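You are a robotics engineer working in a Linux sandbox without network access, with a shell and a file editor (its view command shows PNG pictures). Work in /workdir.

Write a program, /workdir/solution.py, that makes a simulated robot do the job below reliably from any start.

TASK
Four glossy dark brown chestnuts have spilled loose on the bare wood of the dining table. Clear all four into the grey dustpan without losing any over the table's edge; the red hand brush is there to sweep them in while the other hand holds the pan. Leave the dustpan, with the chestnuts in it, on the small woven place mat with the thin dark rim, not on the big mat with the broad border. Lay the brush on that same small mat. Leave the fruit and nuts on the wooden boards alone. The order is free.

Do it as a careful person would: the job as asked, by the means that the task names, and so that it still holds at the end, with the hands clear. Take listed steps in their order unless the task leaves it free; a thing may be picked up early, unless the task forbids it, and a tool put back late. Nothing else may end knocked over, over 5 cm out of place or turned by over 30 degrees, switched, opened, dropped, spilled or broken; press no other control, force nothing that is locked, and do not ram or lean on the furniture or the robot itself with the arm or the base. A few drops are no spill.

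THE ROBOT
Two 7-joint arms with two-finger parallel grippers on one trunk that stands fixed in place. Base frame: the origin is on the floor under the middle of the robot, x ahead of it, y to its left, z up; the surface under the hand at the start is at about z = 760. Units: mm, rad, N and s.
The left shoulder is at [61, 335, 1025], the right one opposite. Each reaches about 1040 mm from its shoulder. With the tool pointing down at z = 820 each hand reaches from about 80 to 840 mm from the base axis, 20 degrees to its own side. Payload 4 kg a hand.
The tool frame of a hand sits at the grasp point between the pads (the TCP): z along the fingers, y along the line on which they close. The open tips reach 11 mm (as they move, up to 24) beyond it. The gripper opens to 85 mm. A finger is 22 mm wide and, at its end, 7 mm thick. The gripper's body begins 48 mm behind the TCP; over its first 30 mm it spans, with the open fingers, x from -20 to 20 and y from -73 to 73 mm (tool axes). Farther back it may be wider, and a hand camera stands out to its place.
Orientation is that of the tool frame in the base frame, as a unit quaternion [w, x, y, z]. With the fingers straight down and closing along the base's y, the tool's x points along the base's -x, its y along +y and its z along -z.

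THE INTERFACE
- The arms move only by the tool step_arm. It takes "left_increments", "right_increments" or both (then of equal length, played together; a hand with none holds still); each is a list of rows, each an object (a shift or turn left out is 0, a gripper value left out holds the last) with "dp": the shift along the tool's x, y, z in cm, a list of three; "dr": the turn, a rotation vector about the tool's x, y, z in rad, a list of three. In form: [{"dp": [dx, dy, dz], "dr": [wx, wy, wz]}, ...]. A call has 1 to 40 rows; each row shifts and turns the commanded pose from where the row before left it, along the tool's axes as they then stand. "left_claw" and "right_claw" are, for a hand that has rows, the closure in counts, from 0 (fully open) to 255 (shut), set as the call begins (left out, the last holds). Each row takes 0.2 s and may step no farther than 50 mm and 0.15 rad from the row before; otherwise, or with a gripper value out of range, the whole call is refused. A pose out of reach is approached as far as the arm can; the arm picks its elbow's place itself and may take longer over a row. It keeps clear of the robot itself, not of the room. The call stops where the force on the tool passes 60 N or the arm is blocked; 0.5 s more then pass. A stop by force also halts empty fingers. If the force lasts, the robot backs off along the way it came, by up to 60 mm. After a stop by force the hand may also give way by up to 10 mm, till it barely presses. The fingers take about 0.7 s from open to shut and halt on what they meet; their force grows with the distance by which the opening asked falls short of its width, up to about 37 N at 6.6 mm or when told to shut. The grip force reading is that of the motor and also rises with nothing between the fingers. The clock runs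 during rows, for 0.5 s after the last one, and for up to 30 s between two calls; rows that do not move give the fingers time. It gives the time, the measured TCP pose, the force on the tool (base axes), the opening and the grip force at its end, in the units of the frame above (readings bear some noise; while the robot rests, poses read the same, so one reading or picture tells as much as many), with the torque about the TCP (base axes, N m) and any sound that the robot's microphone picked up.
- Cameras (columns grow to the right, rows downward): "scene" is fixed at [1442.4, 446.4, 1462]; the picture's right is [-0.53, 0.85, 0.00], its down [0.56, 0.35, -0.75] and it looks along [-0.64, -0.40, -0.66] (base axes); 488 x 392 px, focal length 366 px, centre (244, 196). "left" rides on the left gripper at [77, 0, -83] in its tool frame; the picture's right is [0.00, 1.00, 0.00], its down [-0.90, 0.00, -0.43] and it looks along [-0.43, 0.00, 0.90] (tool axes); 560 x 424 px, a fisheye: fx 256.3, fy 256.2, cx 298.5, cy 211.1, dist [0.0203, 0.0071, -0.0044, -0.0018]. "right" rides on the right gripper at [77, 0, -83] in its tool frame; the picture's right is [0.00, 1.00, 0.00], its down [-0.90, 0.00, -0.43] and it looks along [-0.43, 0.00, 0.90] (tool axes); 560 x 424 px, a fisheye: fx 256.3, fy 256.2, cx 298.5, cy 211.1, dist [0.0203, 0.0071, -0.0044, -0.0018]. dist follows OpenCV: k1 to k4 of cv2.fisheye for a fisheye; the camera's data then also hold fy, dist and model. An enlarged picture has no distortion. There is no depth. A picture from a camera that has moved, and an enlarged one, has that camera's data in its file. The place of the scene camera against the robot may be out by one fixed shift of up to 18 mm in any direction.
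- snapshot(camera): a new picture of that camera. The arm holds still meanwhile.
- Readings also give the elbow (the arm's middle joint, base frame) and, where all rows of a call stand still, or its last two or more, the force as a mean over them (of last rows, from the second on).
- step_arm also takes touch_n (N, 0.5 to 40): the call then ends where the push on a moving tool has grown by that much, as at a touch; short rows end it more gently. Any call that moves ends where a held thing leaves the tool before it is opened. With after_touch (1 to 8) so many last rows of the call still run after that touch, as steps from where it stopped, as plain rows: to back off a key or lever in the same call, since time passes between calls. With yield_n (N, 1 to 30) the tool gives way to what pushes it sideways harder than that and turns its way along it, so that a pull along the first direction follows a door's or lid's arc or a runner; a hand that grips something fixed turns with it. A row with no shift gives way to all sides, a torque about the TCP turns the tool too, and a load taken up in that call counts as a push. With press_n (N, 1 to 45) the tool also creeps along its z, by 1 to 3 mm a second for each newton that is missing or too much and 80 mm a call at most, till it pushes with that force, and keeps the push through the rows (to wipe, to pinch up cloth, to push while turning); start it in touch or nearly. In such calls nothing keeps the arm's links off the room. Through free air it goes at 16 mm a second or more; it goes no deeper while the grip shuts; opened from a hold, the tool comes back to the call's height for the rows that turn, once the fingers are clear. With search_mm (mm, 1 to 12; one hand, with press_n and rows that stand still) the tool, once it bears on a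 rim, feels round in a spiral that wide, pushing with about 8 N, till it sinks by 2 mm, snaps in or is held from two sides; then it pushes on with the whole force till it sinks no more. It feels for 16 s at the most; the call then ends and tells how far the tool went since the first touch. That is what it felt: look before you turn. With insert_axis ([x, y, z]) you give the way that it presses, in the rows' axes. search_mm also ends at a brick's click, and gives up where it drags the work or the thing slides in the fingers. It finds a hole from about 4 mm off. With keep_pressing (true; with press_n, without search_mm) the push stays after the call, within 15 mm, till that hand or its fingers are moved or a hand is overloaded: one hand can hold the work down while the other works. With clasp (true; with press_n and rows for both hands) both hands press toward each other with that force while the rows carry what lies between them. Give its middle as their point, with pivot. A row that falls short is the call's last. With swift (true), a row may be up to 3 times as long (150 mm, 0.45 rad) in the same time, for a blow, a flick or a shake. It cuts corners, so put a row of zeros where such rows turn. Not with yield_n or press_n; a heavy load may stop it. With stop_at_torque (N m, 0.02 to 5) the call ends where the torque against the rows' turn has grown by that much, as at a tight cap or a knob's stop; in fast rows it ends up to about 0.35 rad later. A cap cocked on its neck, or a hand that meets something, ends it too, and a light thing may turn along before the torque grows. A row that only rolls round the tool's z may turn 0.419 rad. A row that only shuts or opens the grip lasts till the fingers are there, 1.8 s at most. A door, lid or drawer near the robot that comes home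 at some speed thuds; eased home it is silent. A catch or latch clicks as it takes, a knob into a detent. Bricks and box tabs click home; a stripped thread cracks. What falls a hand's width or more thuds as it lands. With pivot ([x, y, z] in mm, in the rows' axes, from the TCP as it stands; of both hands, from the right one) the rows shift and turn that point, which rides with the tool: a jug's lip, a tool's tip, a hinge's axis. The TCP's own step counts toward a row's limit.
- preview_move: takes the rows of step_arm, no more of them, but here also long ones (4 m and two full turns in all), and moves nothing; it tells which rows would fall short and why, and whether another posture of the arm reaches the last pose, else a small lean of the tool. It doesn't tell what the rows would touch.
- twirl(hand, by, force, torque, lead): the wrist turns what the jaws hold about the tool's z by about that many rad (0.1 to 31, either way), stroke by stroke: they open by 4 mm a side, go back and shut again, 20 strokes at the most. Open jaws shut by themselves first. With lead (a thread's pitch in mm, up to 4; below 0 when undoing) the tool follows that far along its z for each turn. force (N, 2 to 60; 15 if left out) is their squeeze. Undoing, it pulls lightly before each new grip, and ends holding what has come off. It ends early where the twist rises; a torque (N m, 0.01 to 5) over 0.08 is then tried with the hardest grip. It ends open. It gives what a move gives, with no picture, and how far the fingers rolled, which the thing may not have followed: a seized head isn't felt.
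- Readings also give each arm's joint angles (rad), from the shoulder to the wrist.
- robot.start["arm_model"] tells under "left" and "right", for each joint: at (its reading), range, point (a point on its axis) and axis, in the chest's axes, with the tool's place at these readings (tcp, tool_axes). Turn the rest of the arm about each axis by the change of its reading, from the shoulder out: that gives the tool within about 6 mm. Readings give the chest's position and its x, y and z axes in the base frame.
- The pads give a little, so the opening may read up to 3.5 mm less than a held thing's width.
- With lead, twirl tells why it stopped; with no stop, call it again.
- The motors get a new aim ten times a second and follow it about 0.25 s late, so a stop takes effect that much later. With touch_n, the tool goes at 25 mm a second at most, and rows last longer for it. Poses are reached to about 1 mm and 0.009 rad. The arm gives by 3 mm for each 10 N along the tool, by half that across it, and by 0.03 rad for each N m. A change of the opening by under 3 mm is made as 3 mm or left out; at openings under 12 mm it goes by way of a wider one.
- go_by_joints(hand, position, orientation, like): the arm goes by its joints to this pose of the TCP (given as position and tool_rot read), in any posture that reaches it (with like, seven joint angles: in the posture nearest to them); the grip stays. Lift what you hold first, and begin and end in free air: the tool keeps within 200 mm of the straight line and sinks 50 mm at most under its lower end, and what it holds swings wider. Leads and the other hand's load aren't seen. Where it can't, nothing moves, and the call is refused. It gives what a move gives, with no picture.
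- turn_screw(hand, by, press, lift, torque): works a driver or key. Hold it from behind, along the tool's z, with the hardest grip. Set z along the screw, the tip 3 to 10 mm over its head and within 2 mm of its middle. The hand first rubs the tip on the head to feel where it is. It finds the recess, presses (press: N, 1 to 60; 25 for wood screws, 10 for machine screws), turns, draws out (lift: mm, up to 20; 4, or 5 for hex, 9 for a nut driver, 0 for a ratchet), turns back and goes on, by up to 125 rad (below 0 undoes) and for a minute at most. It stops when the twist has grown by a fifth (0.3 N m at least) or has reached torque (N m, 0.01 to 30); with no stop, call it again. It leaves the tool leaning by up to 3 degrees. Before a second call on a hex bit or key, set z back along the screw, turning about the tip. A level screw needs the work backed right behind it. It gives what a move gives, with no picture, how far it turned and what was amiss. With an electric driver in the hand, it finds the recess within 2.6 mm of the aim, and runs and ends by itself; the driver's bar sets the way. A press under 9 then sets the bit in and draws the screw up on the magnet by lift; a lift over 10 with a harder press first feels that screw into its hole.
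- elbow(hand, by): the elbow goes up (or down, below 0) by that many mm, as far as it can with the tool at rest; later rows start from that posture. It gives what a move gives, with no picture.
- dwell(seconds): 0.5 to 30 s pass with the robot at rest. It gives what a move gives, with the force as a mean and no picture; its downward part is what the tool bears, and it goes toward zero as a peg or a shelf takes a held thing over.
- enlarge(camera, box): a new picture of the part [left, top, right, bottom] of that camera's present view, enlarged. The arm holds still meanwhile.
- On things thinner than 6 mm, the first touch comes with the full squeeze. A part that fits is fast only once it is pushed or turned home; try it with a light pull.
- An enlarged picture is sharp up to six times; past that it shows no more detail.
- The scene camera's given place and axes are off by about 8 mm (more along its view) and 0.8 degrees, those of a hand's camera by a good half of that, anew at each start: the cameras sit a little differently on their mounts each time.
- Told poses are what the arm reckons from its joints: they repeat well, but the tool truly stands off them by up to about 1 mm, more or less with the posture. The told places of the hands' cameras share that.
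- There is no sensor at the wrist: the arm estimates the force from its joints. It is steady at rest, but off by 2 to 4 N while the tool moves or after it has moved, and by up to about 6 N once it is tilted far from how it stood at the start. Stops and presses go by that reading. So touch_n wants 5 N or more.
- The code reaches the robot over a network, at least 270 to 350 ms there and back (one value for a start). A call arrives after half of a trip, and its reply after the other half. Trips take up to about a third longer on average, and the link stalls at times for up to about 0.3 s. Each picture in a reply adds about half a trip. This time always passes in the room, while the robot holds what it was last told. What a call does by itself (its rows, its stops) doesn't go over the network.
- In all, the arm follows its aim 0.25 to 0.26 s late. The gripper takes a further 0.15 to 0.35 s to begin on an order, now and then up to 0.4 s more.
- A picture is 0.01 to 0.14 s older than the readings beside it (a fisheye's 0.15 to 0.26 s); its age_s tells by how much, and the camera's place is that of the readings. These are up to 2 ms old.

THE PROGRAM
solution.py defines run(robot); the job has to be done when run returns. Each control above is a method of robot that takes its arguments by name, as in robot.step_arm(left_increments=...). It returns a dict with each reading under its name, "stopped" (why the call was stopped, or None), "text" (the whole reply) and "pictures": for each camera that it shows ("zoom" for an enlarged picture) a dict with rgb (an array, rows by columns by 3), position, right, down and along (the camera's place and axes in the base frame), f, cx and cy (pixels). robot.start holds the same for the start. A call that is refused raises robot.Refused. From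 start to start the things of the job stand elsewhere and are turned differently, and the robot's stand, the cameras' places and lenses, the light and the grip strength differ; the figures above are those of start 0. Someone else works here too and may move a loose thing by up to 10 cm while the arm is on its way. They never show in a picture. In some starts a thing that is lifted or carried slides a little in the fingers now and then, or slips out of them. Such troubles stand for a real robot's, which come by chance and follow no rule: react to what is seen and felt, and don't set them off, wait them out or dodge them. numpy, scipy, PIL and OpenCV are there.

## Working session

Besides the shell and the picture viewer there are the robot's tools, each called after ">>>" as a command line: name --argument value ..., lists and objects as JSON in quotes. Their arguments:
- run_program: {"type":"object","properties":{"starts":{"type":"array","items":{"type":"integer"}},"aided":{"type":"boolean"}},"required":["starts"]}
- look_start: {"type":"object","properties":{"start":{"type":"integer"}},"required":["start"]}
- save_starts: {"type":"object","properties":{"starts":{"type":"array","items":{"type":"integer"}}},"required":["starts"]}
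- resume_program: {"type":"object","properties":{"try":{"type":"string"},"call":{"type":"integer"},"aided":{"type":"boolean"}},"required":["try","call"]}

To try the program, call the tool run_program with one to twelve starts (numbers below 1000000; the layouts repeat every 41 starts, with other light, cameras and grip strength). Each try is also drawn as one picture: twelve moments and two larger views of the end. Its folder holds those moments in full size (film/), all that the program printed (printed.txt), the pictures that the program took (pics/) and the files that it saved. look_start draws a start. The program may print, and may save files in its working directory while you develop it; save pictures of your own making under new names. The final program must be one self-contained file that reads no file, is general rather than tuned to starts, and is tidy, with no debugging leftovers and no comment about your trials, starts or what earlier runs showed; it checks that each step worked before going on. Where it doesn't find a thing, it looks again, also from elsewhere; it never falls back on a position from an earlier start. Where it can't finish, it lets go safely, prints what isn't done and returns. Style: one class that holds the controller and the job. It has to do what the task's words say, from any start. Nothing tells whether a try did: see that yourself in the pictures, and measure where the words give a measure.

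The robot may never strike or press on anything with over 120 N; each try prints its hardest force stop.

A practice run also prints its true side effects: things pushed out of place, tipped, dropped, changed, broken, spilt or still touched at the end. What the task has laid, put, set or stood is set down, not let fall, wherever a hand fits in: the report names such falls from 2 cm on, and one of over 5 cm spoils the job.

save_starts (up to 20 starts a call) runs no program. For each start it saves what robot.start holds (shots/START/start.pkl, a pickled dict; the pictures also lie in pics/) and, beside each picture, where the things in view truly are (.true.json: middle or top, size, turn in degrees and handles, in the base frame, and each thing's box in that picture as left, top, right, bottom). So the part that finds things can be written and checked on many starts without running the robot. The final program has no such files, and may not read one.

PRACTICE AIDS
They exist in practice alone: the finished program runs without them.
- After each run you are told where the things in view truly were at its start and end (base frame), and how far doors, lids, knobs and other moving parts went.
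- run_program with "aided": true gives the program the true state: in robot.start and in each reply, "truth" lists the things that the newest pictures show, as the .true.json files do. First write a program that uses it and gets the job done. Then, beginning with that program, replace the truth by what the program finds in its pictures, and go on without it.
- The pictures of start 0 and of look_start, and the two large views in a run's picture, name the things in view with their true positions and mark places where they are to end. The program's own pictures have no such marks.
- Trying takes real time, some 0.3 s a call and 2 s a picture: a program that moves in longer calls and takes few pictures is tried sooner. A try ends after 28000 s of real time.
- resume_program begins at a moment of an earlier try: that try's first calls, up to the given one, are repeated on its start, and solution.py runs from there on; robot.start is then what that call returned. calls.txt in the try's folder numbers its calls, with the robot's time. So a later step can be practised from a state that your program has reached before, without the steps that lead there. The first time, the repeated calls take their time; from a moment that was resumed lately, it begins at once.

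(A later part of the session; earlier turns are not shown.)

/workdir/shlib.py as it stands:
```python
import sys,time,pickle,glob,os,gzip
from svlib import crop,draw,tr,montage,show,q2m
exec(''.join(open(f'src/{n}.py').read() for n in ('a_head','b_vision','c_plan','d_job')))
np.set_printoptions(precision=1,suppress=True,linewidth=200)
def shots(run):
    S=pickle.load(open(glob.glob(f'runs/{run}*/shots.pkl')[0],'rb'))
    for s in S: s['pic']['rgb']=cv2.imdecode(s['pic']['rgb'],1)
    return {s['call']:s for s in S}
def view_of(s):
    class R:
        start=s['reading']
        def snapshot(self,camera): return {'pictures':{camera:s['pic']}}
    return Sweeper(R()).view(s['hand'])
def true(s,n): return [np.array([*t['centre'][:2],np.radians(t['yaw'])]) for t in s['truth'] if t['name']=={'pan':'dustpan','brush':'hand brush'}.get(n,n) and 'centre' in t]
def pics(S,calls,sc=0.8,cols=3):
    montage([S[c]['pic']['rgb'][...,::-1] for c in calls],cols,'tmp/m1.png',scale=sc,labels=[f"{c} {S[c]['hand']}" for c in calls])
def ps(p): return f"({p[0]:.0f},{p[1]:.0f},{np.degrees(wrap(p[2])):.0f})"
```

>>> run_program --starts '[16429,16419,20517,20529,20538,20503,20510,20533]'

```text
start 16429: the program ran to its end; ended at 544 s after 231 calls; force stops 0; side effects: none; picture: runs/046_start16429/film.png
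truly, at the start (base frame, mm): chestnut middle [568.0, -333.0, 769.0], turned 149.0 degrees; dustpan top [900.0, -210.0, 765.0], turned 180.0 degrees; chestnut middle [632.0, -215.0, 770.0], turned -145.0 degrees; chestnut middle [511.0, -299.0, 769.0], turned 159.0 degrees; chestnut middle [712.0, -444.0, 769.0], turned 93.0 degrees; dustpan middle [938.0, -210.0, 792.0], turned 180.0 degrees; bamboo place mat middle [810.0, 230.0, 762.0], turned 90.0 degrees; hand brush middle [726.0, -28.0, 799.0], turned 2.0 degrees
truly, at the end (base frame, mm): chestnut middle [941.0, 194.0, 777.0], turned 165.0 degrees; dustpan top [914.0, 214.0, 768.0], turned 0.0 degrees; chestnut middle [897.0, 198.0, 777.0], turned -68.0 degrees; chestnut middle [951.0, 226.0, 777.0], turned -89.0 degrees; chestnut middle [916.0, 221.0, 777.0], turned 160.0 degrees; dustpan middle [876.0, 214.0, 795.0], turned 0.0 degrees; bamboo place mat middle [810.0, 230.0, 762.0], turned 90.0 degrees; hand brush middle [622.0, 222.0, 802.0], turned 75.0 degrees; tealight block middle [662.0, 685.0, 785.0], turned -57.0 degrees
truly, parts that move: torch spark button slides from 0 (shut) to 4 (open) mm: -0 at the start, -0 to -0 on the way, -0 at the end; torch gas valve turns from 0 (shut) to 90 (open) degrees: 0 at the start, 0 to 0 on the way, 0 at the end
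Looking again, as the pan has slid in the fingers or is on something.
Done: the pan with the chestnuts and the brush are on the small mat.

start 16419: the program ran to its end; ended at 2637 s after 1224 calls; force stops 0; side effects: none; picture: runs/046_start16419/film.png
truly, at the start (base frame, mm): chestnut middle [439.0, -320.0, 769.0], turned -126.0 degrees; dustpan top [760.0, -765.0, 765.0], turned 120.0 degrees; chestnut middle [515.0, -329.0, 770.0], turned 37.0 degrees; chestnut middle [262.0, -507.0, 769.0], turned -143.0 degrees; chestnut middle [348.0, -683.0, 769.0], turned -22.0 degrees; dustpan middle [779.0, -798.0, 792.0], turned 120.0 degrees; bamboo place mat middle [877.0, -269.0, 762.0], turned 45.0 degrees; hand brush middle [541.0, -516.0, 799.0], turned -165.0 degrees; torch spark button middle [315.0, -855.0, 908.0], slid to -0.0 (shut 0.0, open 4.0); torch gas valve middle [335.0, -874.0, 887.0], turned to 0.0 degrees (shut 0.0, open 90.0); cook's torch middle [301.0, -884.0, 832.0], turned -25.0 degrees
truly, at the end (base frame, mm): chestnut middle [975.0, -327.0, 777.0], turned -170.0 degrees; dustpan top [935.0, -344.0, 768.0], turned -30.0 degrees; chestnut middle [911.0, -263.0, 776.0], turned 4.0 degrees; chestnut middle [946.0, -386.0, 777.0], turned -44.0 degrees; chestnut middle [912.0, -383.0, 777.0], turned 144.0 degrees; dustpan middle [902.0, -325.0, 795.0], turned -30.0 degrees; bamboo place mat middle [877.0, -269.0, 762.0], turned 45.0 degrees; hand brush middle [774.0, -136.0, 802.0], turned 15.0 degrees; torch spark button middle [315.0, -855.0, 908.0], slid to -0.0 (shut 0.0, open 4.0); torch gas valve middle [335.0, -874.0, 887.0], turned to 0.0 degrees (shut 0.0, open 90.0); cook's torch middle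 [301.0, -884.0, 832.0], turned -25.0 degrees
truly, parts that move: torch spark button slides from 0 (shut) to 4 (open) mm: -0 at the start, -0 to -0 on the way, -0 at the end; torch gas valve turns from 0 (shut) to 90 (open) degrees: 0 at the start, 0 to 0 on the way, 0 at the end; nut cracker lever turns from 0 (shut) to 90 (open) degrees: 0 at the start, 0 to 0 on the way, 0 at the end
Looking again, as a chestnut isn't where it was.
Looking again, as a chestnut isn't where it was.
Looking again, as a chestnut isn't where it was.
Looking again, as a chestnut isn't where it was.
Looking again, as a chestnut isn't where it was.
Looking again, as a chestnut isn't where it was.
Looking again, as a chestnut isn't where it was.
Looking again, as a chestnut isn't where it was.
Looking again, as a chestnut isn't where it was.
Looking again, as a chestnut isn't where it was.
Looking again, as a chestnut isn't where it was.
Looking again, as a chestnut isn't where it was.
Looking again, as a chestnut isn't where it was.
Looking again, as a chestnut isn't where it was.
Looking again, as a chestnut isn't where it was.
Looking again, as a chestnut isn't where it was.
Done: the pan with the chestnuts and the brush are on the small mat.

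start 20517: the program ran to its end; ended at 1468 s after 670 calls; force stops 0; side effects: none; picture: runs/046_start20517/film.png
truly, at the start (base frame, mm): chestnut middle [265.0, -457.0, 769.0], turned 12.0 degrees; dustpan top [613.0, -842.0, 765.0], turned 114.0 degrees; chestnut middle [505.0, -605.0, 770.0], turned 175.0 degrees; chestnut middle [262.0, -636.0, 769.0], turned 44.0 degrees; chestnut middle [300.0, -827.0, 769.0], turned 142.0 degrees; dustpan middle [628.0, -877.0, 792.0], turned 114.0 degrees; bamboo place mat middle [771.0, -375.0, 762.0], turned 45.0 degrees; hand brush middle [373.0, -470.0, 799.0], turned 57.0 degrees
truly, at the end (base frame, mm): chestnut middle [801.0, -433.0, 777.0], turned 110.0 degrees; dustpan top [805.0, -382.0, 768.0], turned -59.0 degrees; chestnut middle [838.0, -409.0, 777.0], turned 144.0 degrees; chestnut middle [808.0, -399.0, 777.0], turned 53.0 degrees; chestnut middle [772.0, -422.0, 777.0], turned -41.0 degrees; dustpan middle [786.0, -349.0, 795.0], turned -59.0 degrees; bamboo place mat middle [773.0, -371.0, 762.0], turned 46.0 degrees; hand brush middle [648.0, -255.0, 781.0], turned -119.0 degrees; torch spark button middle [208.0, -961.0, 908.0], slid to -0.0 (shut 0.0, open 4.0); torch gas valve middle [229.0, -980.0, 887.0], turned to 0.0 degrees (shut 0.0, open 90.0); cook's torch middle [195.0, -990.0, 832.0], turned -25.0 degrees
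truly, parts that move: torch spark button slides from 0 (shut) to 4 (open) mm: -0 at the start, -0 to -0 on the way, -0 at the end; torch gas valve turns from 0 (shut) to 90 (open) degrees: 0 at the start, 0 to 0 on the way, 0 at the end; nut cracker lever turns from 0 (shut) to 90 (open) degrees: 0 at the start, 0 to 0 on the way, 0 at the end
Looking again, as a chestnut isn't where it was.
Looking again, as the pan has slid in the fingers or is on something.
Looking again, as the pan has slid in the fingers or is on something.
Looking again, as the pan has slid in the fingers or is on something.
Done: the pan with the chestnuts and the brush are on the small mat.

start 20529: the program ran to its end; ended at 406 s after 178 calls; force stops 0; side effects: none; picture: runs/046_start20529/film.png
truly, at the start (base frame, mm): chestnut middle [568.0, -333.0, 769.0], turned 149.0 degrees; dustpan top [900.0, -210.0, 765.0], turned 180.0 degrees; chestnut middle [632.0, -215.0, 770.0], turned -145.0 degrees; chestnut middle [511.0, -299.0, 769.0], turned 159.0 degrees; chestnut middle [712.0, -444.0, 769.0], turned 93.0 degrees; dustpan middle [938.0, -210.0, 792.0], turned 180.0 degrees; bamboo place mat middle [810.0, 230.0, 762.0], turned 90.0 degrees; hand brush middle [726.0, -28.0, 799.0], turned 2.0 degrees; torch spark button middle [827.0, -582.0, 908.0], slid to -0.0 (shut 0.0, open 4.0); cook's torch middle [838.0, -612.0, 832.0], turned 20.0 degrees
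truly, at the end (base frame, mm): chestnut middle [954.0, 190.0, 777.0], turned 169.0 degrees; dustpan top [922.0, 208.0, 768.0], turned -1.0 degrees; chestnut middle [899.0, 208.0, 777.0], turned -60.0 degrees; chestnut middle [950.0, 233.0, 777.0], turned -149.0 degrees; chestnut middle [929.0, 211.0, 777.0], turned 166.0 degrees; dustpan middle [885.0, 209.0, 795.0], turned -1.0 degrees; bamboo place mat middle [810.0, 230.0, 762.0], turned 90.0 degrees; hand brush middle [637.0, 240.0, 802.0], turned 75.0 degrees; tealight block middle [662.0, 685.0, 785.0], turned -57.0 degrees
truly, parts that move: torch spark button slides from 0 (shut) to 4 (open) mm: -0 at the start, -0 to -0 on the way, -0 at the end; torch gas valve turns from 0 (shut) to 90 (open) degrees: 0 at the start, 0 to 0 on the way, 0 at the end
Done: the pan with the chestnuts and the brush are on the small mat.

start 20538: the program ran to its end; ended at 999 s after 438 calls; force stops 0; side effects: block was pushed out of place; picture: runs/046_start20538/film.png
truly, at the start (base frame, mm): chestnut middle [616.0, -129.0, 769.0], turned -168.0 degrees; dustpan top [900.0, -210.0, 765.0], turned 180.0 degrees; chestnut middle [516.0, -170.0, 770.0], turned 126.0 degrees; chestnut middle [648.0, -471.0, 769.0], turned 28.0 degrees; chestnut middle [512.0, -418.0, 769.0], turned 16.0 degrees; dustpan middle [938.0, -210.0, 792.0], turned 180.0 degrees; bamboo place mat middle [810.0, 230.0, 762.0], turned 90.0 degrees; hand brush middle [798.0, -21.0, 799.0], turned 177.0 degrees
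truly, at the end (base frame, mm): chestnut middle [925.0, 189.0, 777.0], turned -44.0 degrees; dustpan top [897.0, 225.0, 768.0], turned -1.0 degrees; chestnut middle [923.0, 224.0, 777.0], turned -158.0 degrees; chestnut middle [894.0, 192.0, 777.0], turned 67.0 degrees; chestnut middle [932.0, 257.0, 777.0], turned 61.0 degrees; dustpan middle [859.0, 226.0, 795.0], turned -1.0 degrees; bamboo place mat middle [830.0, 248.0, 762.0], turned 89.0 degrees; hand brush middle [611.0, 242.0, 802.0], turned -91.0 degrees; tealight block middle [658.0, 793.0, 785.0], turned -44.0 degrees
truly, parts that move: torch spark button slides from 0 (shut) to 4 (open) mm: -0 at the start, -0 to -0 on the way, -0 at the end; torch gas valve turns from 0 (shut) to 90 (open) degrees: 0 at the start, 0 to 0 on the way, 0 at the end
Looking again, as the pan has slid in the fingers or is on something.
Done: the pan with the chestnuts and the brush are on the small mat.

start 20503: the program ran to its end; ended at 1381 s after 627 calls; force stops 0; side effects: none; picture: runs/046_start20503/film.png
truly, at the start (base frame, mm): chestnut middle [672.0, -82.0, 769.0], turned -150.0 degrees; dustpan top [842.0, -344.0, 765.0], turned -93.0 degrees; chestnut middle [530.0, -99.0, 770.0], turned 160.0 degrees; chestnut middle [511.0, -320.0, 769.0], turned -150.0 degrees; chestnut middle [574.0, -197.0, 769.0], turned -99.0 degrees; dustpan middle [844.0, -306.0, 792.0], turned -93.0 degrees; bamboo place mat middle [810.0, 230.0, 762.0], turned 90.0 degrees; hand brush middle [771.0, -20.0, 799.0], turned -180.0 degrees
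truly, at the end (base frame, mm): chestnut middle [912.0, 242.0, 777.0], turned 165.0 degrees; dustpan top [891.0, 230.0, 768.0], turned 0.0 degrees; chestnut middle [920.0, 271.0, 777.0], turned 16.0 degrees; chestnut middle [945.0, 228.0, 777.0], turned -68.0 degrees; chestnut middle [918.0, 208.0, 777.0], turned 13.0 degrees; dustpan middle [853.0, 230.0, 795.0], turned 0.0 degrees; bamboo place mat middle [810.0, 230.0, 762.0], turned 90.0 degrees; hand brush middle [612.0, 241.0, 802.0], turned 90.0 degrees; tealight block middle [662.0, 685.0, 785.0], turned -57.0 degrees
truly, parts that move: torch spark button slides from 0 (shut) to 4 (open) mm: -0 at the start, -0 to -0 on the way, -0 at the end; torch gas valve turns from 0 (shut) to 90 (open) degrees: 0 at the start, 0 to 0 on the way, 0 at the end
Looking again, as the pan has slid in the fingers or is on something.
Looking again, as the brush has slid in the fingers or is on something.
Looking again, as a chestnut isn't where it was.
Looking again, as the brush has slid in the fingers or is on something.
Done: the pan with the chestnuts and the brush are on the small mat.

start 20510: the program ran to its end; ended at 726 s after 308 calls; force stops 0; side effects: none; picture: runs/046_start20510/film.png
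truly, at the start (base frame, mm): chestnut middle [690.0, -307.0, 769.0], turned 56.0 degrees; dustpan top [947.0, -274.0, 765.0], turned 176.0 degrees; chestnut middle [749.0, -83.0, 770.0], turned 57.0 degrees; chestnut middle [717.0, -364.0, 769.0], turned -61.0 degrees; chestnut middle [721.0, -207.0, 769.0], turned -19.0 degrees; dustpan middle [985.0, -277.0, 792.0], turned 176.0 degrees; bamboo place mat middle [810.0, 230.0, 762.0], turned 90.0 degrees; hand brush middle [771.0, -20.0, 799.0], turned -180.0 degrees
truly, at the end (base frame, mm): chestnut middle [970.0, 159.0, 777.0], turned -105.0 degrees; dustpan top [928.0, 191.0, 768.0], turned -90.0 degrees; chestnut middle [941.0, 159.0, 777.0], turned -104.0 degrees; chestnut middle [912.0, 170.0, 777.0], turned -139.0 degrees; chestnut middle [881.0, 158.0, 777.0], turned 166.0 degrees; dustpan middle [927.0, 229.0, 795.0], turned -90.0 degrees; bamboo place mat middle [810.0, 230.0, 762.0], turned 90.0 degrees; hand brush middle [725.0, 225.0, 802.0], turned 75.0 degrees
truly, parts that move: torch spark button slides from 0 (shut) to 4 (open) mm: -0 at the start, -0 to -0 on the way, -0 at the end; torch gas valve turns from 0 (shut) to 90 (open) degrees: 0 at the start, 0 to 0 on the way, 0 at the end
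Looking again, as the pan has slid in the fingers or is on something.
Looking again, as the brush has slid in the fingers or is on something.
Looking again, as the brush has slid in the fingers or is on something.
Done: the pan with the chestnuts and the brush are on the small mat.

start 20533: the program ran to its end; ended at 1213 s after 519 calls; force stops 0; side effects: none; picture: runs/046_start20533/film.png
truly, at the start (base frame, mm): chestnut middle [603.0, -278.0, 769.0], turned 56.0 degrees; dustpan top [868.0, -176.0, 765.0], turned -180.0 degrees; chestnut middle [560.0, -33.0, 770.0], turned -178.0 degrees; chestnut middle [520.0, -230.0, 769.0], turned 113.0 degrees; chestnut middle [648.0, -405.0, 769.0], turned -108.0 degrees; dustpan middle [906.0, -176.0, 792.0], turned -180.0 degrees; bamboo place mat middle [810.0, 230.0, 762.0], turned 90.0 degrees; hand brush middle [761.0, 10.0, 799.0], turned -178.0 degrees; torch gas valve middle [855.0, -581.0, 887.0], turned to 0.0 degrees (shut 0.0, open 90.0); cook's torch middle [838.0, -612.0, 832.0], turned 20.0 degrees
truly, at the end (base frame, mm): chestnut middle [933.0, 220.0, 777.0], turned 24.0 degrees; dustpan top [914.0, 226.0, 768.0], turned 0.0 degrees; chestnut middle [943.0, 251.0, 777.0], turned 96.0 degrees; chestnut middle [954.0, 187.0, 777.0], turned -155.0 degrees; chestnut middle [903.0, 233.0, 776.0], turned -51.0 degrees; dustpan middle [876.0, 226.0, 795.0], turned 0.0 degrees; bamboo place mat middle [810.0, 230.0, 762.0], turned 90.0 degrees; hand brush middle [610.0, 192.0, 781.0], turned 90.0 degrees; tealight block middle [662.0, 685.0, 785.0], turned -57.0 degrees
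truly, parts that move: torch gas valve turns from 0 (shut) to 90 (open) degrees: 0 at the start, 0 to 0 on the way, 0 at the end; torch spark button slides from 0 (shut) to 4 (open) mm: -0 at the start, -0 to -0 on the way, -0 at the end
Looking again, as the fingers missed the pan.
Looking again, as the brush has slid in the fingers or is on something.
Done: the pan with the chestnuts and the brush are on the small mat.
```

```bash
cd /workdir; cut -c1-210 runs/046_start20538/log.txt | grep -v "^\[.*glance ok" | head -120
```

```text
[36 c19] survey pan(940,-208,-180) brush(798,-19,177) nuts (618,-128) (518,-175) (650,-470) (515,-420) load  mat(811,226,0) edge(487,1,0)
   plan_sweep #0  30s
[36 c19] follow b.bP.P.P
[62 c20] take brush:r(30, 0)-0.4(798,-19,177)
[86 c31] carry brush (725,-25,-105)(675,-275,-105) j[-0.5  1.  -0.6  1.3  0.2  0.9  1.3]
[89 c33] lower ok sag 0.4
[89 c33] release brush sag 0
[96 c36] take brush:r(-49, 0)+0.3(675,-275,-105)
[128 c47] carry brush (625,-325,-105)(575,-475,-90)(600,-550,-75)(600,-575,-60)(600,-575,-45)(620,-523,0) j[-0.8  0.7 -0.6  1.8  0.6  0.5 -0.1]
[132 c49] lower ok sag -0.1
[132 c49] take pan:l(45, -121)-1.0(940,-208,-180)
[156 c60] carry pan (850,-100,-150) j[ 1.1  1.4  0.8  0.9  0.2  0.8 -1.6]
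[160 c62] lower ok sag -0.9
[160 c62] release pan sag -1
[167 c65] take pan:l(-42, -66)>0.8(850,-102,-150)
[193 c76] carry pan (850,-125,-135)(750,-225,-105)(700,-225,-90) j[ 1.4  1.3  1.2  1.2 -0.8  0.6 -0.6]
[202 c80] lower ok sag 5.7
[202 c80] release pan sag 6
[211 c84] take pan:l(-85, 0)+0.75(700,-226,-90)
[234 c95] carry pan (680,-244,-90) j[ 0.3  1.3 -0.5  0.8 -0.3  0.8  1.4]
[238 c97] lower ok sag 0.8
[238 c99] stroke IN 1 cost 629 (620,-523,0)->(620,-340,0)
[254 c105] carry brush (619,-470,-0) j[-0.7  0.6 -0.6  1.8  0.5  0.5 -0.1]
[254 c105] stroke sag -0.1
[254 c107] follow Pb
[271 c111] carry pan (775,-175,-75)(750,250,-90) j[-0.4  1.4 -0.5  0.3 -0.2  1.6  1.8]
[280 c115] lower WRONG sag 13.4
[280 c115] EXC in follow RuntimeError('the pan has slid in the fingers or is on something') | pan(750,250,-90) brush(619,-469,-0) nuts (515,-175) (515,-425) (615,-135) (750,205) load (69,-36)
[280 c115] let_go 
[286 c117] lower ok sag 0.9
[286 c117] release brush sag 1
[300 c123] carry pan (675,100,-90) j[-0.4  1.1 -0.6  1.1 -0.3  1.   1.8]
[304 c125] lower ok sag 9.1
[304 c125] release pan sag 9
[343 c148] survey pan(674,102,-90) brush(618,-469,1) nuts (618,-128) (518,-175) (515,-422) load (79,-32) mat(813,432,-179) edge(487,1,0)
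[343 c148] drag_mat (813,432,-179)(811,226,0)
   c156 STOP stopped in row 38 (left hand): the arm was blocked; the commanded pose is now the measured one
[385 c158] drag_mat done
[385 c158] let_go 
[413 c177] look_at [340. 700.]
[422 c180] survey pan(669,26,-91) brush(618,-469,1) nuts (518,-175) (615,-148) (515,-422) load (84,-32) mat(830,244,179) edge(487,1,0)
[422 c180] follow Pb.b
[422 c180] take pan:l(-85, 0)+0.75(669,26,-91)
[450 c188] take brush:r(-49, 0)+0.3(618,-469,1)
[457 c192] glance CHANGED  (518,-165) (615,-142) (835,-598) load (86,-40)
[457 c192] follow Pb
[471 c197] carry pan (700,125,-90)(700,150,-75) j[-0.5  1.1 -0.5  1.4 -0.5  0.8  1.9]
[474 c199] lower ok sag 3.8
[474 c199] take brush:r(-49, 0)+0.3(619,-467,0)
[497 c210] carry brush (600,-300,105)(600,-275,105)(579,-214,105) j[-0.4  0.9 -0.7  1.4  0.3  1.1  1.6]
[503 c212] lower ok sag -0.5
[503 c214] stroke gather 1 cost 1224 (579,-214,105)->(702,-181,105)
[516 c220] carry brush (674,-189,105) j[-0.2  1.1 -0.7  0.9  0.3  1.3  1.6]
[516 c220] stroke sag -0.5
[516 c222] follow bP
[526 c225] carry brush (675,-275,105)(675,-300,90)(675,-300,75)(678,-173,0) j[ 0.4  0.7  0.1  1.6 -0.   0.6 -0.3]
[532 c227] lower ok sag 1.9
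[536 c230] carry pan (738,106,-90) j[-0.3  1.3 -0.5  0.8 -0.3  1.2  1.8]
[540 c232] lower ok sag 3.8
[540 c234] stroke IN 1 cost 555 (678,-173,0)->(678,10,0)
[557 c240] carry brush (677,-119,0) j[ 0.5  0.7  0.2  1.6 -0.   0.6 -0.4]
[557 c240] stroke sag 1.9
[557 c242] follow b
[569 c245] carry brush (700,-175,15)(550,-350,105)(500,-325,105)(475,-250,105)(457,-230,90) j[-0.7  0.6 -0.8  1.9  0.2  0.7  1.4]
[569 c247] stroke gather 1 cost 909 (457,-230,90)->(714,-230,90)
[589 c254] carry brush (684,-230,90) j[-0.3  1.1 -0.6  1.1  0.3  1.1  1.4]
[589 c254] stroke sag 1.9
[589 c256] follow b
[598 c259] carry brush (650,-300,75)(650,-325,60)(675,-325,45)(678,-223,0) j[ 0.3  0.7  0.1  1.7 -0.   0.5 -0.2]
[602 c261] lower ok sag 0.3
[602 c263] stroke IN 1 cost 135 (678,-223,0)->(678,10,0)
[620 c270] carry brush (679,-119,0) j[ 0.5  0.8  0.2  1.6 -0.   0.6 -0.4]
[620 c270] stroke sag 0.3
   plan_sweep #7 NONE 0s
   plan_sweep #8 NONE 0s
[620 c272] follow P.b.
[633 c275] carry pan (890,213,-1) j[ 0.   0.9 -0.3  1.5 -1.3 -0.3  1.3]
[638 c277] lower ok sag 4.1
[638 c277] release pan sag 4
[664 c285] carry brush (625,100,75)(640,237,74) j[ 0.6  1.2 -0.4  0.6  0.2  1.1  0.6]
[669 c287] lower ok sag 0.5
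[669 c287] release brush sag 0
[677 c290] let_go 
[704 c309] survey pan(897,210,0) brush(642,239,75) nuts (515,-422) load (71,5) (43,-30) (68,-32) mat(830,246,-1) edge(487,1,0)
[704 c309] follow b.bP
[722 c310] take brush:r(-49, 0)+0.3(642,239,75)
[750 c322] carry brush (650,-500,105) j[-0.6  1.2 -0.4  0.6  0.1  1.6  2.2]
[754 c324] lower ok sag 0.4
[754 c324] release brush sag 0
[761 c327] take brush:r(-46, 0)-0(648,-499,105)
[788 c338] carry brush (650,-550,135)(600,-550,150)(566,-513,150) j[-0.4  0.9 -0.2  1.2  0.1  1.  -0.2]
[788 c338] take pan:l(-85, 0)+0.75(897,210,0)
[815 c349] carry pan (650,50,-90) j[-0.6  1.5 -1.4  1.3  0.8  1.   1.1]
[819 c351] lower ok sag -0.4
[819 c353] stroke gather 1 cost 1145 (566,-513,150)->(695,-291,150)
[838 c360] carry brush (680,-317,150) j[-0.1  1.1 -0.1  0.8  0.1  1.3 -0.6]
[838 c360] stroke sag 0.0
[838 c362] follow Pb
[843 c365] carry pan (602,6,-90) j[-0.5  1.4 -1.4  1.5  0.8  0.8  1. ]
[847 c367] lower ok sag -1.5
[851 c370] carry brush (662,-274,-180) j[ 0.   1.  -0.2  0.9  0.2  1.2 -0.2]
[854 c372] lower ok sag 1.0
[854 c374] stroke IN 1 cost 509 (662,-274,-180)->(662,-91,-180)
[871 c380] carry brush (662,-221,-180) j[ 0.1  1.  -0.2  0.9  0.2  1.3 -0.2]
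[871 c380] stroke sag 1.0
[871 c382] follow P.b.B.
[887 c385] carry pan (860,225,-1) j[ 0.3  0.9  0.2  1.6 -0.  -0.1 -0.2]
[892 c387] lower ok sag -0.7
[892 c387] release pan sag -1
[910 c394] carry brush (600,0,-105) j[ 0.5  1.1 -0.4  0.8  0.4  1.3  0.6]
[919 c398] lower ok sag 4.9
[919 c398] release brush sag 5
[933 c403] take brush:l(-49, 0)+0.3(600,1,-105)
[956 c414] carry brush (610,240,-91) j[-0.2  0.8 -0.2  1.4 -0.2  1.   1.8]
[961 c416] lower ok sag 1.2
[961 c416] release brush sag 1
[968 c419] let_go 
[998 c438] survey pan(859,224,-1) brush(611,241,-91) nuts  load (78,38) (41,-28) (68,2) (69,-30) mat(831,246,179) edge(487,1,0)
[998 c438] END real 2819s pictures 112 mem 412 go_by_joints 450 snapshot 210 step_arm 1937 preview_move 112
```

View /workdir/runs/046_start20538/film.png

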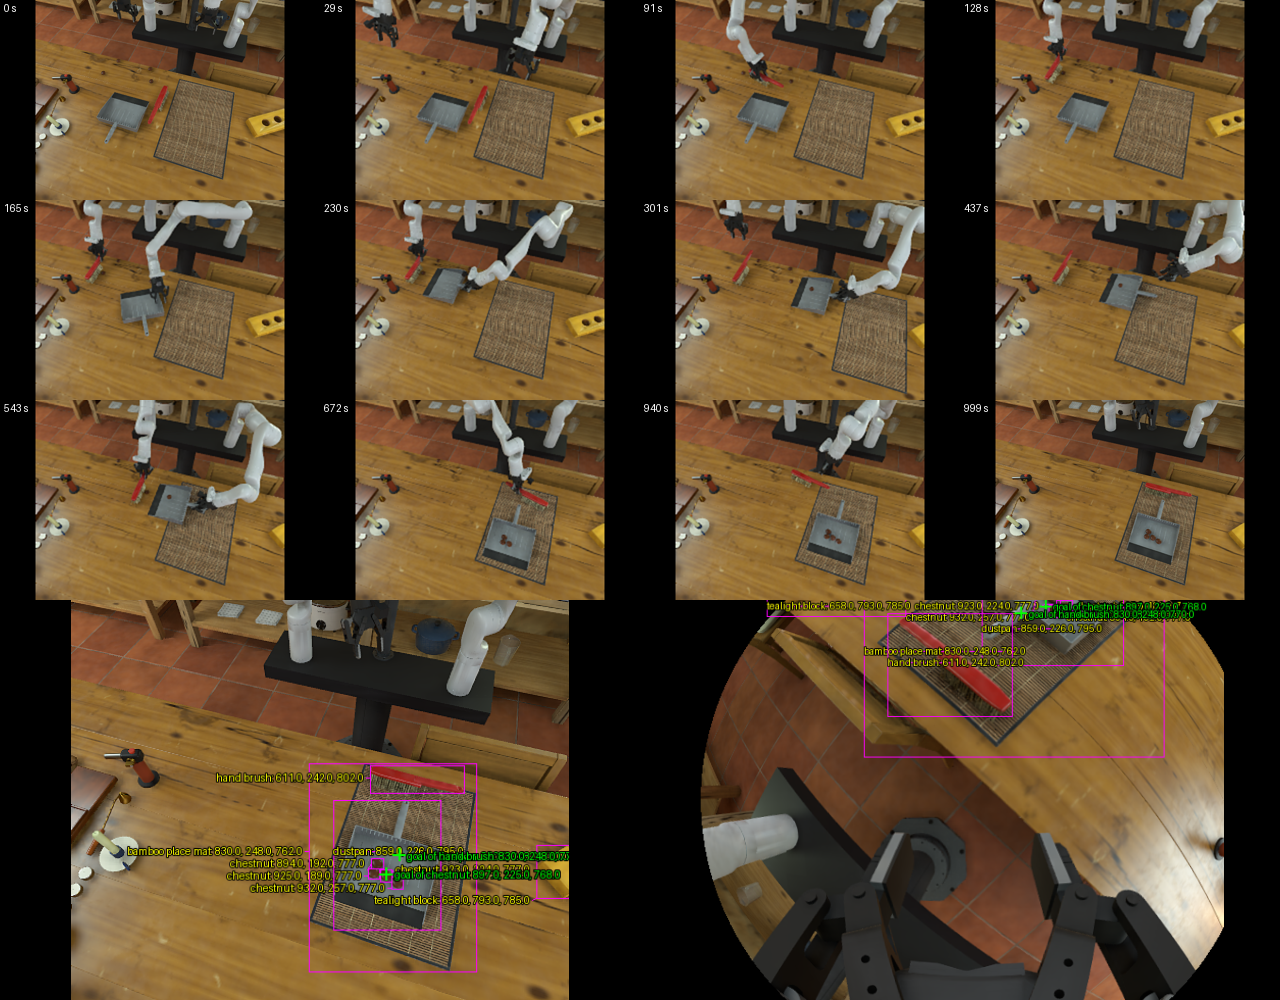

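```bash
cd /workdir && awk '$1>=84 && $1<=128' runs/046_start20538/moves.txt | cut -c1-170; python3 - <<'E'
from shlib import *
S=shots('046_start20538')
print([ (c,S[c]['hand']) for c in S if 84<c<150])
E
grep -h "lower" runs/046*/log.txt | awk '{print $4,$6}' | sort -k2 -n | awk '{printf "%s:%s ",substr($1,1,1),$2}'; echo; grep -h "lower" runs/04[02]*/log.txt | awk '{print $4,$6}' | sort -k2 -n | tail -40| awk '{printf "%s:%s ",substr($1,1,1),$2}'; grep -h "lower" runs/04[02]*/log.txt | wc -l;  grep -h "lower" runs/046*/log.txt | wc -l
```

```text
84 211.2 r7.0 left 7  [634.0, -186.8, 1015.5] F [-4.2, -0.9, 3.0] [-0.11, -0.07, 0.06] 42.9 
86 219.1 r4.3 left 3  [701.7, -65.8, 934.6] F [-1.7, 2.2, 0.1] [-0.32, -0.07, 0.15] 42.9 
87 221.5 r6.3 left 5  [701.5, -66.1, 934.4] F [-1.4, 2.3, 0.2] [-0.34, -0.05, 0.13] 62.0 
89 224.0 r6.2 left 4  [692.1, -144.1, 858.3] F [-2.2, 2.7, -0.1] [-0.32, -0.03, 0.37] 62.0 
90 227.3 r7.6 left 12 8 [692.1, -144.1, 804.7] F [-1.4, 1.2, 1.3] [-0.04, -0.16, 0.22] 62.0 
91 229.9 r7.3 left 5  [692.3, -143.9, 804.6] F [-1.3, 1.2, 0.8] [-0.12, -0.1, 0.25] 22.0 
94 232.2 r3.3 left 2  [692.2, -143.7, 811.2] F [-1.5, 2.0, -2.1] [0.15, 0.03, 0.15] 22.0 
95 233.9 r4.4 left 4  [680.4, -158.4, 813.2] F [-1.3, 1.4, -1.9] [0.17, -0.01, 0.0] 22.0 
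96 235.5 r4.8 left 4  [680.1, -158.6, 810.6] F [-0.6, 1.3, 0.3] [-0.05, -0.02, 0.18] 22.0 
97 237.7 r5.7 left 9 6 [680.8, -158.7, 804.8] F [-0.9, 1.2, 2.7] [0.07, -0.04, 0.18] 22.0 stopped in row 7 (left hand): the force on the too
101 240.6 r3.2 right 2  [568.8, -523.4, 824.8] F [-0.2, -0.9, -0.6] [-0.03, 0.16, 0.22] 22.0 
102 249.3 r29.5 right 39 15 [569.9, -342.7, 829.2] F [1.2, -2.0, 0.2] [0.07, -0.15, 0.23] 22.0 
104 250.9 r3.8 right 2  [569.9, -342.2, 829.2] F [1.5, -0.6, -1.0] [0.08, 0.33, 0.22] 22.0 
105 253.7 r8.8 right 10  [570.9, -469.1, 854.0] F [0.7, 1.1, -3.0] [-0.32, 0.42, 0.02] 22.0 
109 258.8 r4.5 left 2  [679.7, -157.9, 811.3] F [-1.8, 1.3, -3.2] [0.17, -0.1, 0.32] 22.0 
110 267.7 r30.9 left 40  [750.0, 238.1, 816.0] F [-0.7, -3.2, -2.2] [0.12, -0.05, -0.07] 22.0 
111 270.8 r10.8 left 9  [749.6, 335.3, 833.0] F [-1.8, 2.1, -0.4] [-0.18, -0.06, 0.2] 22.0 
112 272.5 r4.9 left 4  [749.3, 334.9, 829.9] F [-1.7, 2.0, 1.3] [-0.33, -0.16, 0.27] 22.0 
113 274.9 r7.1 left 17 6 [749.5, 335.3, 820.5] F [-1.1, 1.6, 2.3] [0.1, -0.07, 0.23] 22.0 stopped in row 8 (left hand): the force on the too
114 276.8 r5.4 left 5  [749.4, 335.3, 839.6] F [-1.6, 1.3, -0.8] [0.39, -0.05, 0.35] 22.0 
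115 280.2 r9.0 left 22 6 [749.5, 335.3, 820.4] F [-2.3, 1.7, 2.1] [-0.12, -0.22, 0.33] 22.0 stopped in row 13 (left hand): the force on the to
116 281.7 r4.6 right 3  [570.0, -469.7, 850.7] F [-0.1, -1.0, -3.3] [0.19, 0.34, 0.14] 22.0 
117 286.0 r13.8 right 20 6 [570.8, -469.0, 822.9] F [0.8, 0.8, 0.2] [-0.19, 0.14, 0.11] 22.0 stopped in row 17 (right hand): the force on the t
118 288.1 r6.4 right 5  [570.5, -468.8, 822.6] F [0.4, 0.3, 0.4] [-0.1, 0.08, 0.1] 27.9 
119 290.5 r7.7 right 5  [570.5, -468.8, 822.6] F [0.5, 0.4, 0.2] [-0.14, 0.09, 0.09] 62.0 
120 292.8 r6.8 right 7  [570.3, -468.1, 1020.0] F [0.7, 0.0, -0.6] [-0.06, -0.05, 0.23] 62.0 
122 295.5 r6.0 left 5  [749.8, 335.3, 848.7] F [-1.8, 1.6, -1.4] [0.17, -0.1, 0.33] 22.0 
123 299.6 r13.9 left 16  [674.4, 184.5, 828.6] F [-0.5, 1.7, -0.1] [-0.35, 0.2, 0.26] 22.0 
124 301.2 r5.3 left 4  [675.2, 184.4, 826.2] F [-1.3, 2.2, 1.4] [-0.22, -0.08, 0.37] 22.0 
125 303.9 r8.7 left 16 6 [674.6, 184.8, 816.1] F [-1.6, 1.5, 2.6] [-0.17, 0.02, 0.54] 22.0 stopped in row 9 (left hand): the force on the too
126 306.0 r7.4 left 6 12 [674.7, 184.7, 816.1] F [-1.0, 1.5, 1.5] [0.0, -0.02, 0.34] 22.0 stopped in row 6 (left hand): the force on the too
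127 308.0 r5.8 left 5  [674.8, 184.8, 816.0] F [-0.7, 1.9, 0.8] [-0.16, -0.05, 0.25] 28.4 
128 310.5 r6.4 left 5  [674.8, 184.8, 816.0] F [-0.5, 1.8, 0.8] [-0.14, -0.04, 0.24] 62.5 
[(88, 'left'), (92, 'left'), (98, 'left'), (99, 'right'), (106, 'left'), (107, 'right'), (132, 'left'), (133, 'right'), (135, 'left'), (136, 'right'), (138, 'left'), (139, 'right'), (141, 'left'), (142, 'right'), (144, 'left'), (145, 'right'), (147, 'left'), (148, 'right')]
o:-2.0 o:-1.7 o:-1.5 o:-1.4 o:-1.3 o:-1.1 o:-1.1 o:-0.9 o:-0.7 o:-0.7 o:-0.7 o:-0.6 o:-0.6 o:-0.6 o:-0.5 o:-0.5 o:-0.4 o:-0.4 o:-0.4 o:-0.2 o:-0.2 o:-0.2 o:-0.2 o:-0.1 o:0.0 o:0.0 o:0.0 o:0.0 o:0.0 o:0.0 o:0.0 o:0.1 o:0.1 o:0.1 o:0.1 o:0.1 o:0.1 o:0.1 o:0.2 o:0.2 o:0.2 o:0.2 o:0.2 o:0.2 o:0.2 o:0.2 o:0.3 o:0.3 o:0.4 o:0.4 o:0.4 o:0.4 o:0.4 o:0.4 o:0.5 o:0.5 o:0.5 o:0.5 o:0.5 o:0.6 o:0.6 o:0.6 o:0.6 o:0.7 o:0.7 o:0.7 o:0.7 o:0.7 o:0.7 o:0.7 o:0.7 o:0.7 o:0.8 o:0.8 o:0.8 o:0.8 o:0.8 o:0.8 o:0.8 o:0.8 o:0.8 o:0.8 o:0.9 o:0.9 o:0.9 o:0.9 o:0.9 o:0.9 o:0.9 o:0.9 o:0.9 o:0.9 o:1.0 o:1.0 o:1.0 o:1.0 o:1.0 o:1.0 o:1.0 o:1.0 o:1.1 o:1.1 o:1.1 o:1.1 o:1.1 o:1.1 o:1.1 o:1.2 o:1.2 o:1.2 o:1.2 o:1.2 o:1.2 o:1.2 o:1.2 o:1.2 o:1.2 o:1.3 o:1.3 o:1.3 o:1.3 o:1.3 o:1.4 o:1.5 o:1.5 o:1.5 o:1.5 o:1.6 o:1.6 o:1.6 o:1.7 o:1.7 o:1.7 o:1.7 o:1.8 o:1.8 o:1.8 o:1.9 o:1.9 o:2.0 o:2.0 o:2.1 o:2.1 o:2.3 o:2.3 o:2.4 o:2.6 o:2.7 o:2.8 o:2.9 o:2.9 o:2.9 o:3.3 o:3.8 o:3.8 o:4.1 o:4.1 o:4.2 o:4.4 o:4.5 o:4.6 o:4.8 o:4.9 o:4.9 o:5.0 o:5.5 o:5.7 o:5.8 o:5.9 o:6.2 o:6.3 o:6.4 o:6.5 o:6.8 W:7.4 o:7.4 W:8.0 o:9.0 o:9.1 W:10.1 o:10.3 W:10.4 W:11.1 o:11.1 o:13.2 W:13.4 W:13.8 W:14.1 o:18.8 W:18.9 W:21.7 W:23.8 W:29.7 o:30.0 
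o:3.7 o:3.7 o:3.9 o:4.0 o:4.0 o:4.1 o:4.1 o:4.3 o:4.4 o:4.4 o:4.4 o:4.5 o:4.5 o:4.5 o:4.7 o:4.7 o:4.7 o:4.8 o:5.4 o:5.5 o:5.8 o:6.1 o:6.2 o:6.7 o:6.7 o:6.7 o:6.8 o:6.9 o:7.7 o:8.0 o:8.1 W:9.3 o:9.8 W:11.0 o:12.4 W:15.8 W:16.0 o:16.7 o:18.8 W:20.1 234
194
```

```bash
cd /workdir && cat > sags.py <<'E'
import glob,re,sys
for pat in sys.argv[1:]:
  for f in sorted(glob.glob(f'runs/{pat}*/log.txt')):
    o=''; last='?'
    for l in open(f):
        m=re.match(r'\[\d+ c(\d+)\] (\w+) (.*)',l)
        if not m: continue
        c,k,r=m.groups()
        if k=='take': o+=' |'+r[0].upper()+re.search(r'\((-?\d+),',r).group(1)
        if k=='carry': last=r[0]
        if k=='lower':
            s=float(r.split()[-1]); o+=f' {last}{s:.0f}'+('!c'+c if 'WRONG' in r else '')
        if k=='EXC' and 'slipped out' in r: o+=' OUT'
    print(f[5:-8],o)
E
python3 sags.py 046 042
```

```text
046_start16419  |B-49 b-1 |P20 p1 |P-85 p0 |B-49 b1 b1 b1 b2 b2 p2 b2 b2 p2 b-1 b-1 p1 b-1 p1 b2 p2 b2 |B-46 |B-46 |B-46 |B60 b1 |B-49 |P-85 p1 b1 |B-54 |P-85 p1 |B-54 |P-85 p1 |B-54 |P-85 p1 |B-54 |P-85 p1 |B-54 |P-85 p2 |B-54 |P-85 |B-54 |P-85 p1 |B-54 |P-85 p1 |B-54 |P-85 p1 |B-54 |P-85 p2 |B-54 |P-85 p1 |B-54 |P-85 p0 |B-54 |P-85 p1 |B-54 b0 b0 p1 b1 p4 b1
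046_start16429  |B-49 b0 |P45 p8!c48 b3 p13 |P20 p4 |P-85 p0 |B-49 b0 b1 p0 b1 p3 b2
046_start20503  |B30 b0 |B-54 b0 |P20 p0 |P-85 p10!c84 p11 |P-85 p1 |B-49 b-0 b0 p1 p1 b19!c200 b6 |P-85 p1 |B-49 b1 p1 b1 p1 b1 |B-54 b1 p1 |P-85 p6 |B-54 b-2 |B-46 b0 |P-85 p0 |B-46 |B-46 b-0 p-2 b1 |B-49 |P-85 p2 b7!c523 b7 |P-85 p2 |B-49 b1 p1 b2
046_start20510  |P20 p0 |P-42 p11!c51 p9 |P-85 p3 |B30 b1 |B-54 b24!c124 b1 |P-85 p0 |B-54 b0 b1 p3 b22!c220 b19 |P-85 p1 |P-42 p1
046_start20517  |B-49 b-0 |P20 p2 |P-85 p-0 |B-49 b1 b1 b2 b2 |B30 b0 |B-49 b-0 b-1 p0 b-0 |B-46 b1 b0 |P-85 p1 |B-46 b0 |B-49 p14!c343 b6 p1 |P-85 p30!c400 p30 |P-85 p2 |B-49 b2 b3 b2 p10!c498 b4 p10 |P-85 p5 |B-49 b1 p5 b1 |B-46 b0 p6
046_start20529  |B-49 b0 |P45 p-1 |P20 p-1 |P-85 p0 b0 p-1 b0 p-1 b1
046_start20533  |B30 b3 |P20 |P45 p3 |P-85 p1 |B-49 b6 b6 b6 b14!c166 OUT |P-85 p1 |B-49 b1 |B-54 b1 b1 |B-105 b1 |P20 p7 |P-85 p0 b1 |B-54 b0 p-0 b0 |B-49 p0 b5 p0 |P-42 b4 |B-46 b1 |P-85 p2 |P-85 p1 |B-46 p5 b1
046_start20538  |B30 b0 |B-49 b-0 |P45 p-1 |P-42 p6 |P-85 p1 p13!c115 p1 p9 |P-85 |B-49 p4 |B-49 b-0 b2 p4 b0 p4 b0 |B-49 b0 |B-46 |P-85 p-0 p-2 b1 p-1 b5 |B-49 b1
042_start16402  |B-49 b-0 |P-85 p1 |P-85 p3 |B-49 b2 p1 b5
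042_start16405  |B30 b1 |P20 p0 |P-85 |B-49 b-0 b-0 p1 b1
042_start16418  |B-46 b1 |P20 p1 |P-85 p1 |B-49 b0 b0 p11!c103 p8 |B-49 b0 |B-46 |P-85 p2 b-0 p0 p1 b0
042_start16419  |B-49 b0 |P20 p0 |P-85 p-1 |B-49 b4 b4 b4 b4 b4 p1 b4 b1 p1 b1 p2 b1 |B-54 |B-54 b16!c263 b12 |B-54 b-0 b-0 |P-85 |P-85 |P-85 |P-85 b1
042_start16422  |B-46 b-0 |B-54 b20!c60 b19 |P20 p1 |P-85 p1 |B-54 b-0 b-1 p1 p2 b0 p1 p1 b0 |B-49 b-2 b-0 |P-85 p2 |P-85 p1 |B-49 b-2 p1 b0 b1 p1 |P-85 p-0
042_start16429  |B-49 b-1 |P45 p-0 |P-85 p0 b0 p-1 OUT
042_start16437  |P20 p5 |P-85 p1 |B30 b-0 |B-54 b3 b3 p1 b3 |B-49 p1 b-0 b1 b8 p1 |P-85 p-2!c217 p16!c224 p17 |P-85 p5 p4 |B-54 b-1 |B-49 b0 p7 p8 b1
042_start16438  |B30 b6 |B-49 b1 |P45 p-0 |P-42 p1 |P-85 p1 b1 p4 b1 p2 b3
```

```bash
cd /workdir && cut -c1-200 runs/046_start16419/log.txt | grep -v "^\[.*glance ok" | grep -v look_at | sed -n 20,75p
```

```text
[220 c92] stroke sag 1.1
[220 c94] follow b
[228 c97] carry brush (500,-725,-105)(500,-800,-30)(532,-796,0) j[-1.4  1.  -0.9  1.3  0.6  0.9  0.5]
[232 c99] lower ok sag 1.3
[232 c101] stroke IN 1 cost 224 (532,-796,0)->(532,-496,0)
[253 c108] carry brush (533,-626,-0) j[-1.2  0.8 -0.8  1.8  0.6  0.5  0.2]
[253 c108] stroke sag 1.3
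[253 c110] follow b
[264 c113] carry brush (300,-675,15)(200,-675,75)(179,-605,75) j[-2.1  1.  -1.3  1.9  0.8  1.3  1.8]
[264 c115] stroke gather 1 cost 1901 (179,-605,75)->(360,-653,75)
[279 c121] carry brush (331,-645,75) j[-1.7  1.1 -1.2  1.6  0.8  1.3  1.7]
[279 c121] stroke sag 1.3
[279 c123] follow b
[286 c126] carry brush (300,-575,45)(294,-554,30) j[-2.   0.8 -1.2  2.2  0.7  0.6  0.9]
[289 c128] lower ok sag 1.2
[289 c130] stroke gather 1 cost 1160 (294,-554,30)->(357,-664,30)
[302 c136] carry brush (343,-639,30) j[-1.9  0.9 -1.1  1.9  0.7  0.8  1. ]
[302 c136] stroke sag 1.2
[302 c138] follow b
[310 c141] carry brush (325,-625,45)(375,-625,75)(417,-722,90) j[-1.4  1.3 -1.2  1.   0.8  1.6  2.1]
[313 c143] lower ok sag 1.7
[313 c145] stroke gather 1 cost 680 (417,-722,90)->(544,-722,90)
[327 c151] carry brush (515,-723,90) j[-1.1  1.4 -1.1  0.5  0.8  1.7  2.1]
[327 c151] stroke sag 1.7
[327 c153] follow b
[334 c156] carry brush (500,-750,90)(500,-800,60)(541,-681,0) j[-1.3  0.9 -0.9  1.7  0.7  0.7  0.2]
[338 c158] lower ok sag 1.6
[338 c160] stroke IN 1 cost 149 (541,-681,0)->(540,-496,0)
[354 c166] carry brush (541,-626,0) j[-1.3  0.8 -0.9  1.8  0.7  0.6  0.1]
[354 c166] stroke sag 1.6
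   plan_sweep #6 NONE 1s
[354 c168] follow Pb
[366 c171] carry pan (650,-375,-75)(800,-175,-75)(800,-150,-75) j[ 0.1  1.3 -0.5  0.7 -0.2  0.8  1.3]
[371 c173] lower ok sag 1.5
[378 c176] carry brush (575,-475,135)(559,-444,135) j[-0.7  1.3 -1.3  1.   0.9  1.7  2.2]
[381 c178] lower ok sag 1.8
[381 c180] stroke gather 1 cost 2762 (559,-444,135)->(649,-354,135)
[394 c186] carry brush (628,-375,135) j[-0.5  1.3 -1.2  0.7  0.9  1.7  2.2]
[394 c186] stroke sag 1.8
[394 c188] follow bP
[410 c192] carry brush (625,-425,120)(575,-450,45)(600,-450,15)(600,-350,-45)(525,-275,-75)(538,-234,-105) j[ 0.4  0.8 -0.   1.4  0.3  1.2 -2.4]
[413 c194] lower ok sag 2.1
[418 c197] carry pan (800,-200,-75) j[ 0.2  1.3 -0.5  0.6 -0.2  0.8  1.2]
[423 c199] lower ok sag 1.7
[423 c201] stroke gather 1 cost 2395 (538,-234,-105)->(612,-254,-105)
[434 c207] carry brush (584,-247,-105) j[ 0.4  0.9 -0.   1.2  0.3  1.2 -2.3]
[434 c207] stroke sag 2.1
[434 c209] glance CHANGED  (438,-318) (628,-292) load (42,-44) (72,-31)
[434 c209] follow b
[445 c212] carry brush (550,-350,-60)(600,-400,-30)(575,-400,-15)(475,-400,30)(475,-375,45)(509,-336,45) j[-1.   0.8 -1.1  2.1  0.8  0.6  0.2]
[451 c214] lower ok sag -1.4
[451 c216] stroke gather 1 cost 1771 (509,-336,45)->(563,-391,45)
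[461 c222] carry brush (543,-371,45) j[-1.   0.9 -1.1  1.9  0.8  0.7  0.4]
[461 c222] stroke sag -1.4
[461 c224] follow b
[466 c227] carry brush (534,-337,30) j[-0.9  0.7 -1.   2.1  0.8  0.5 -0. ]
```

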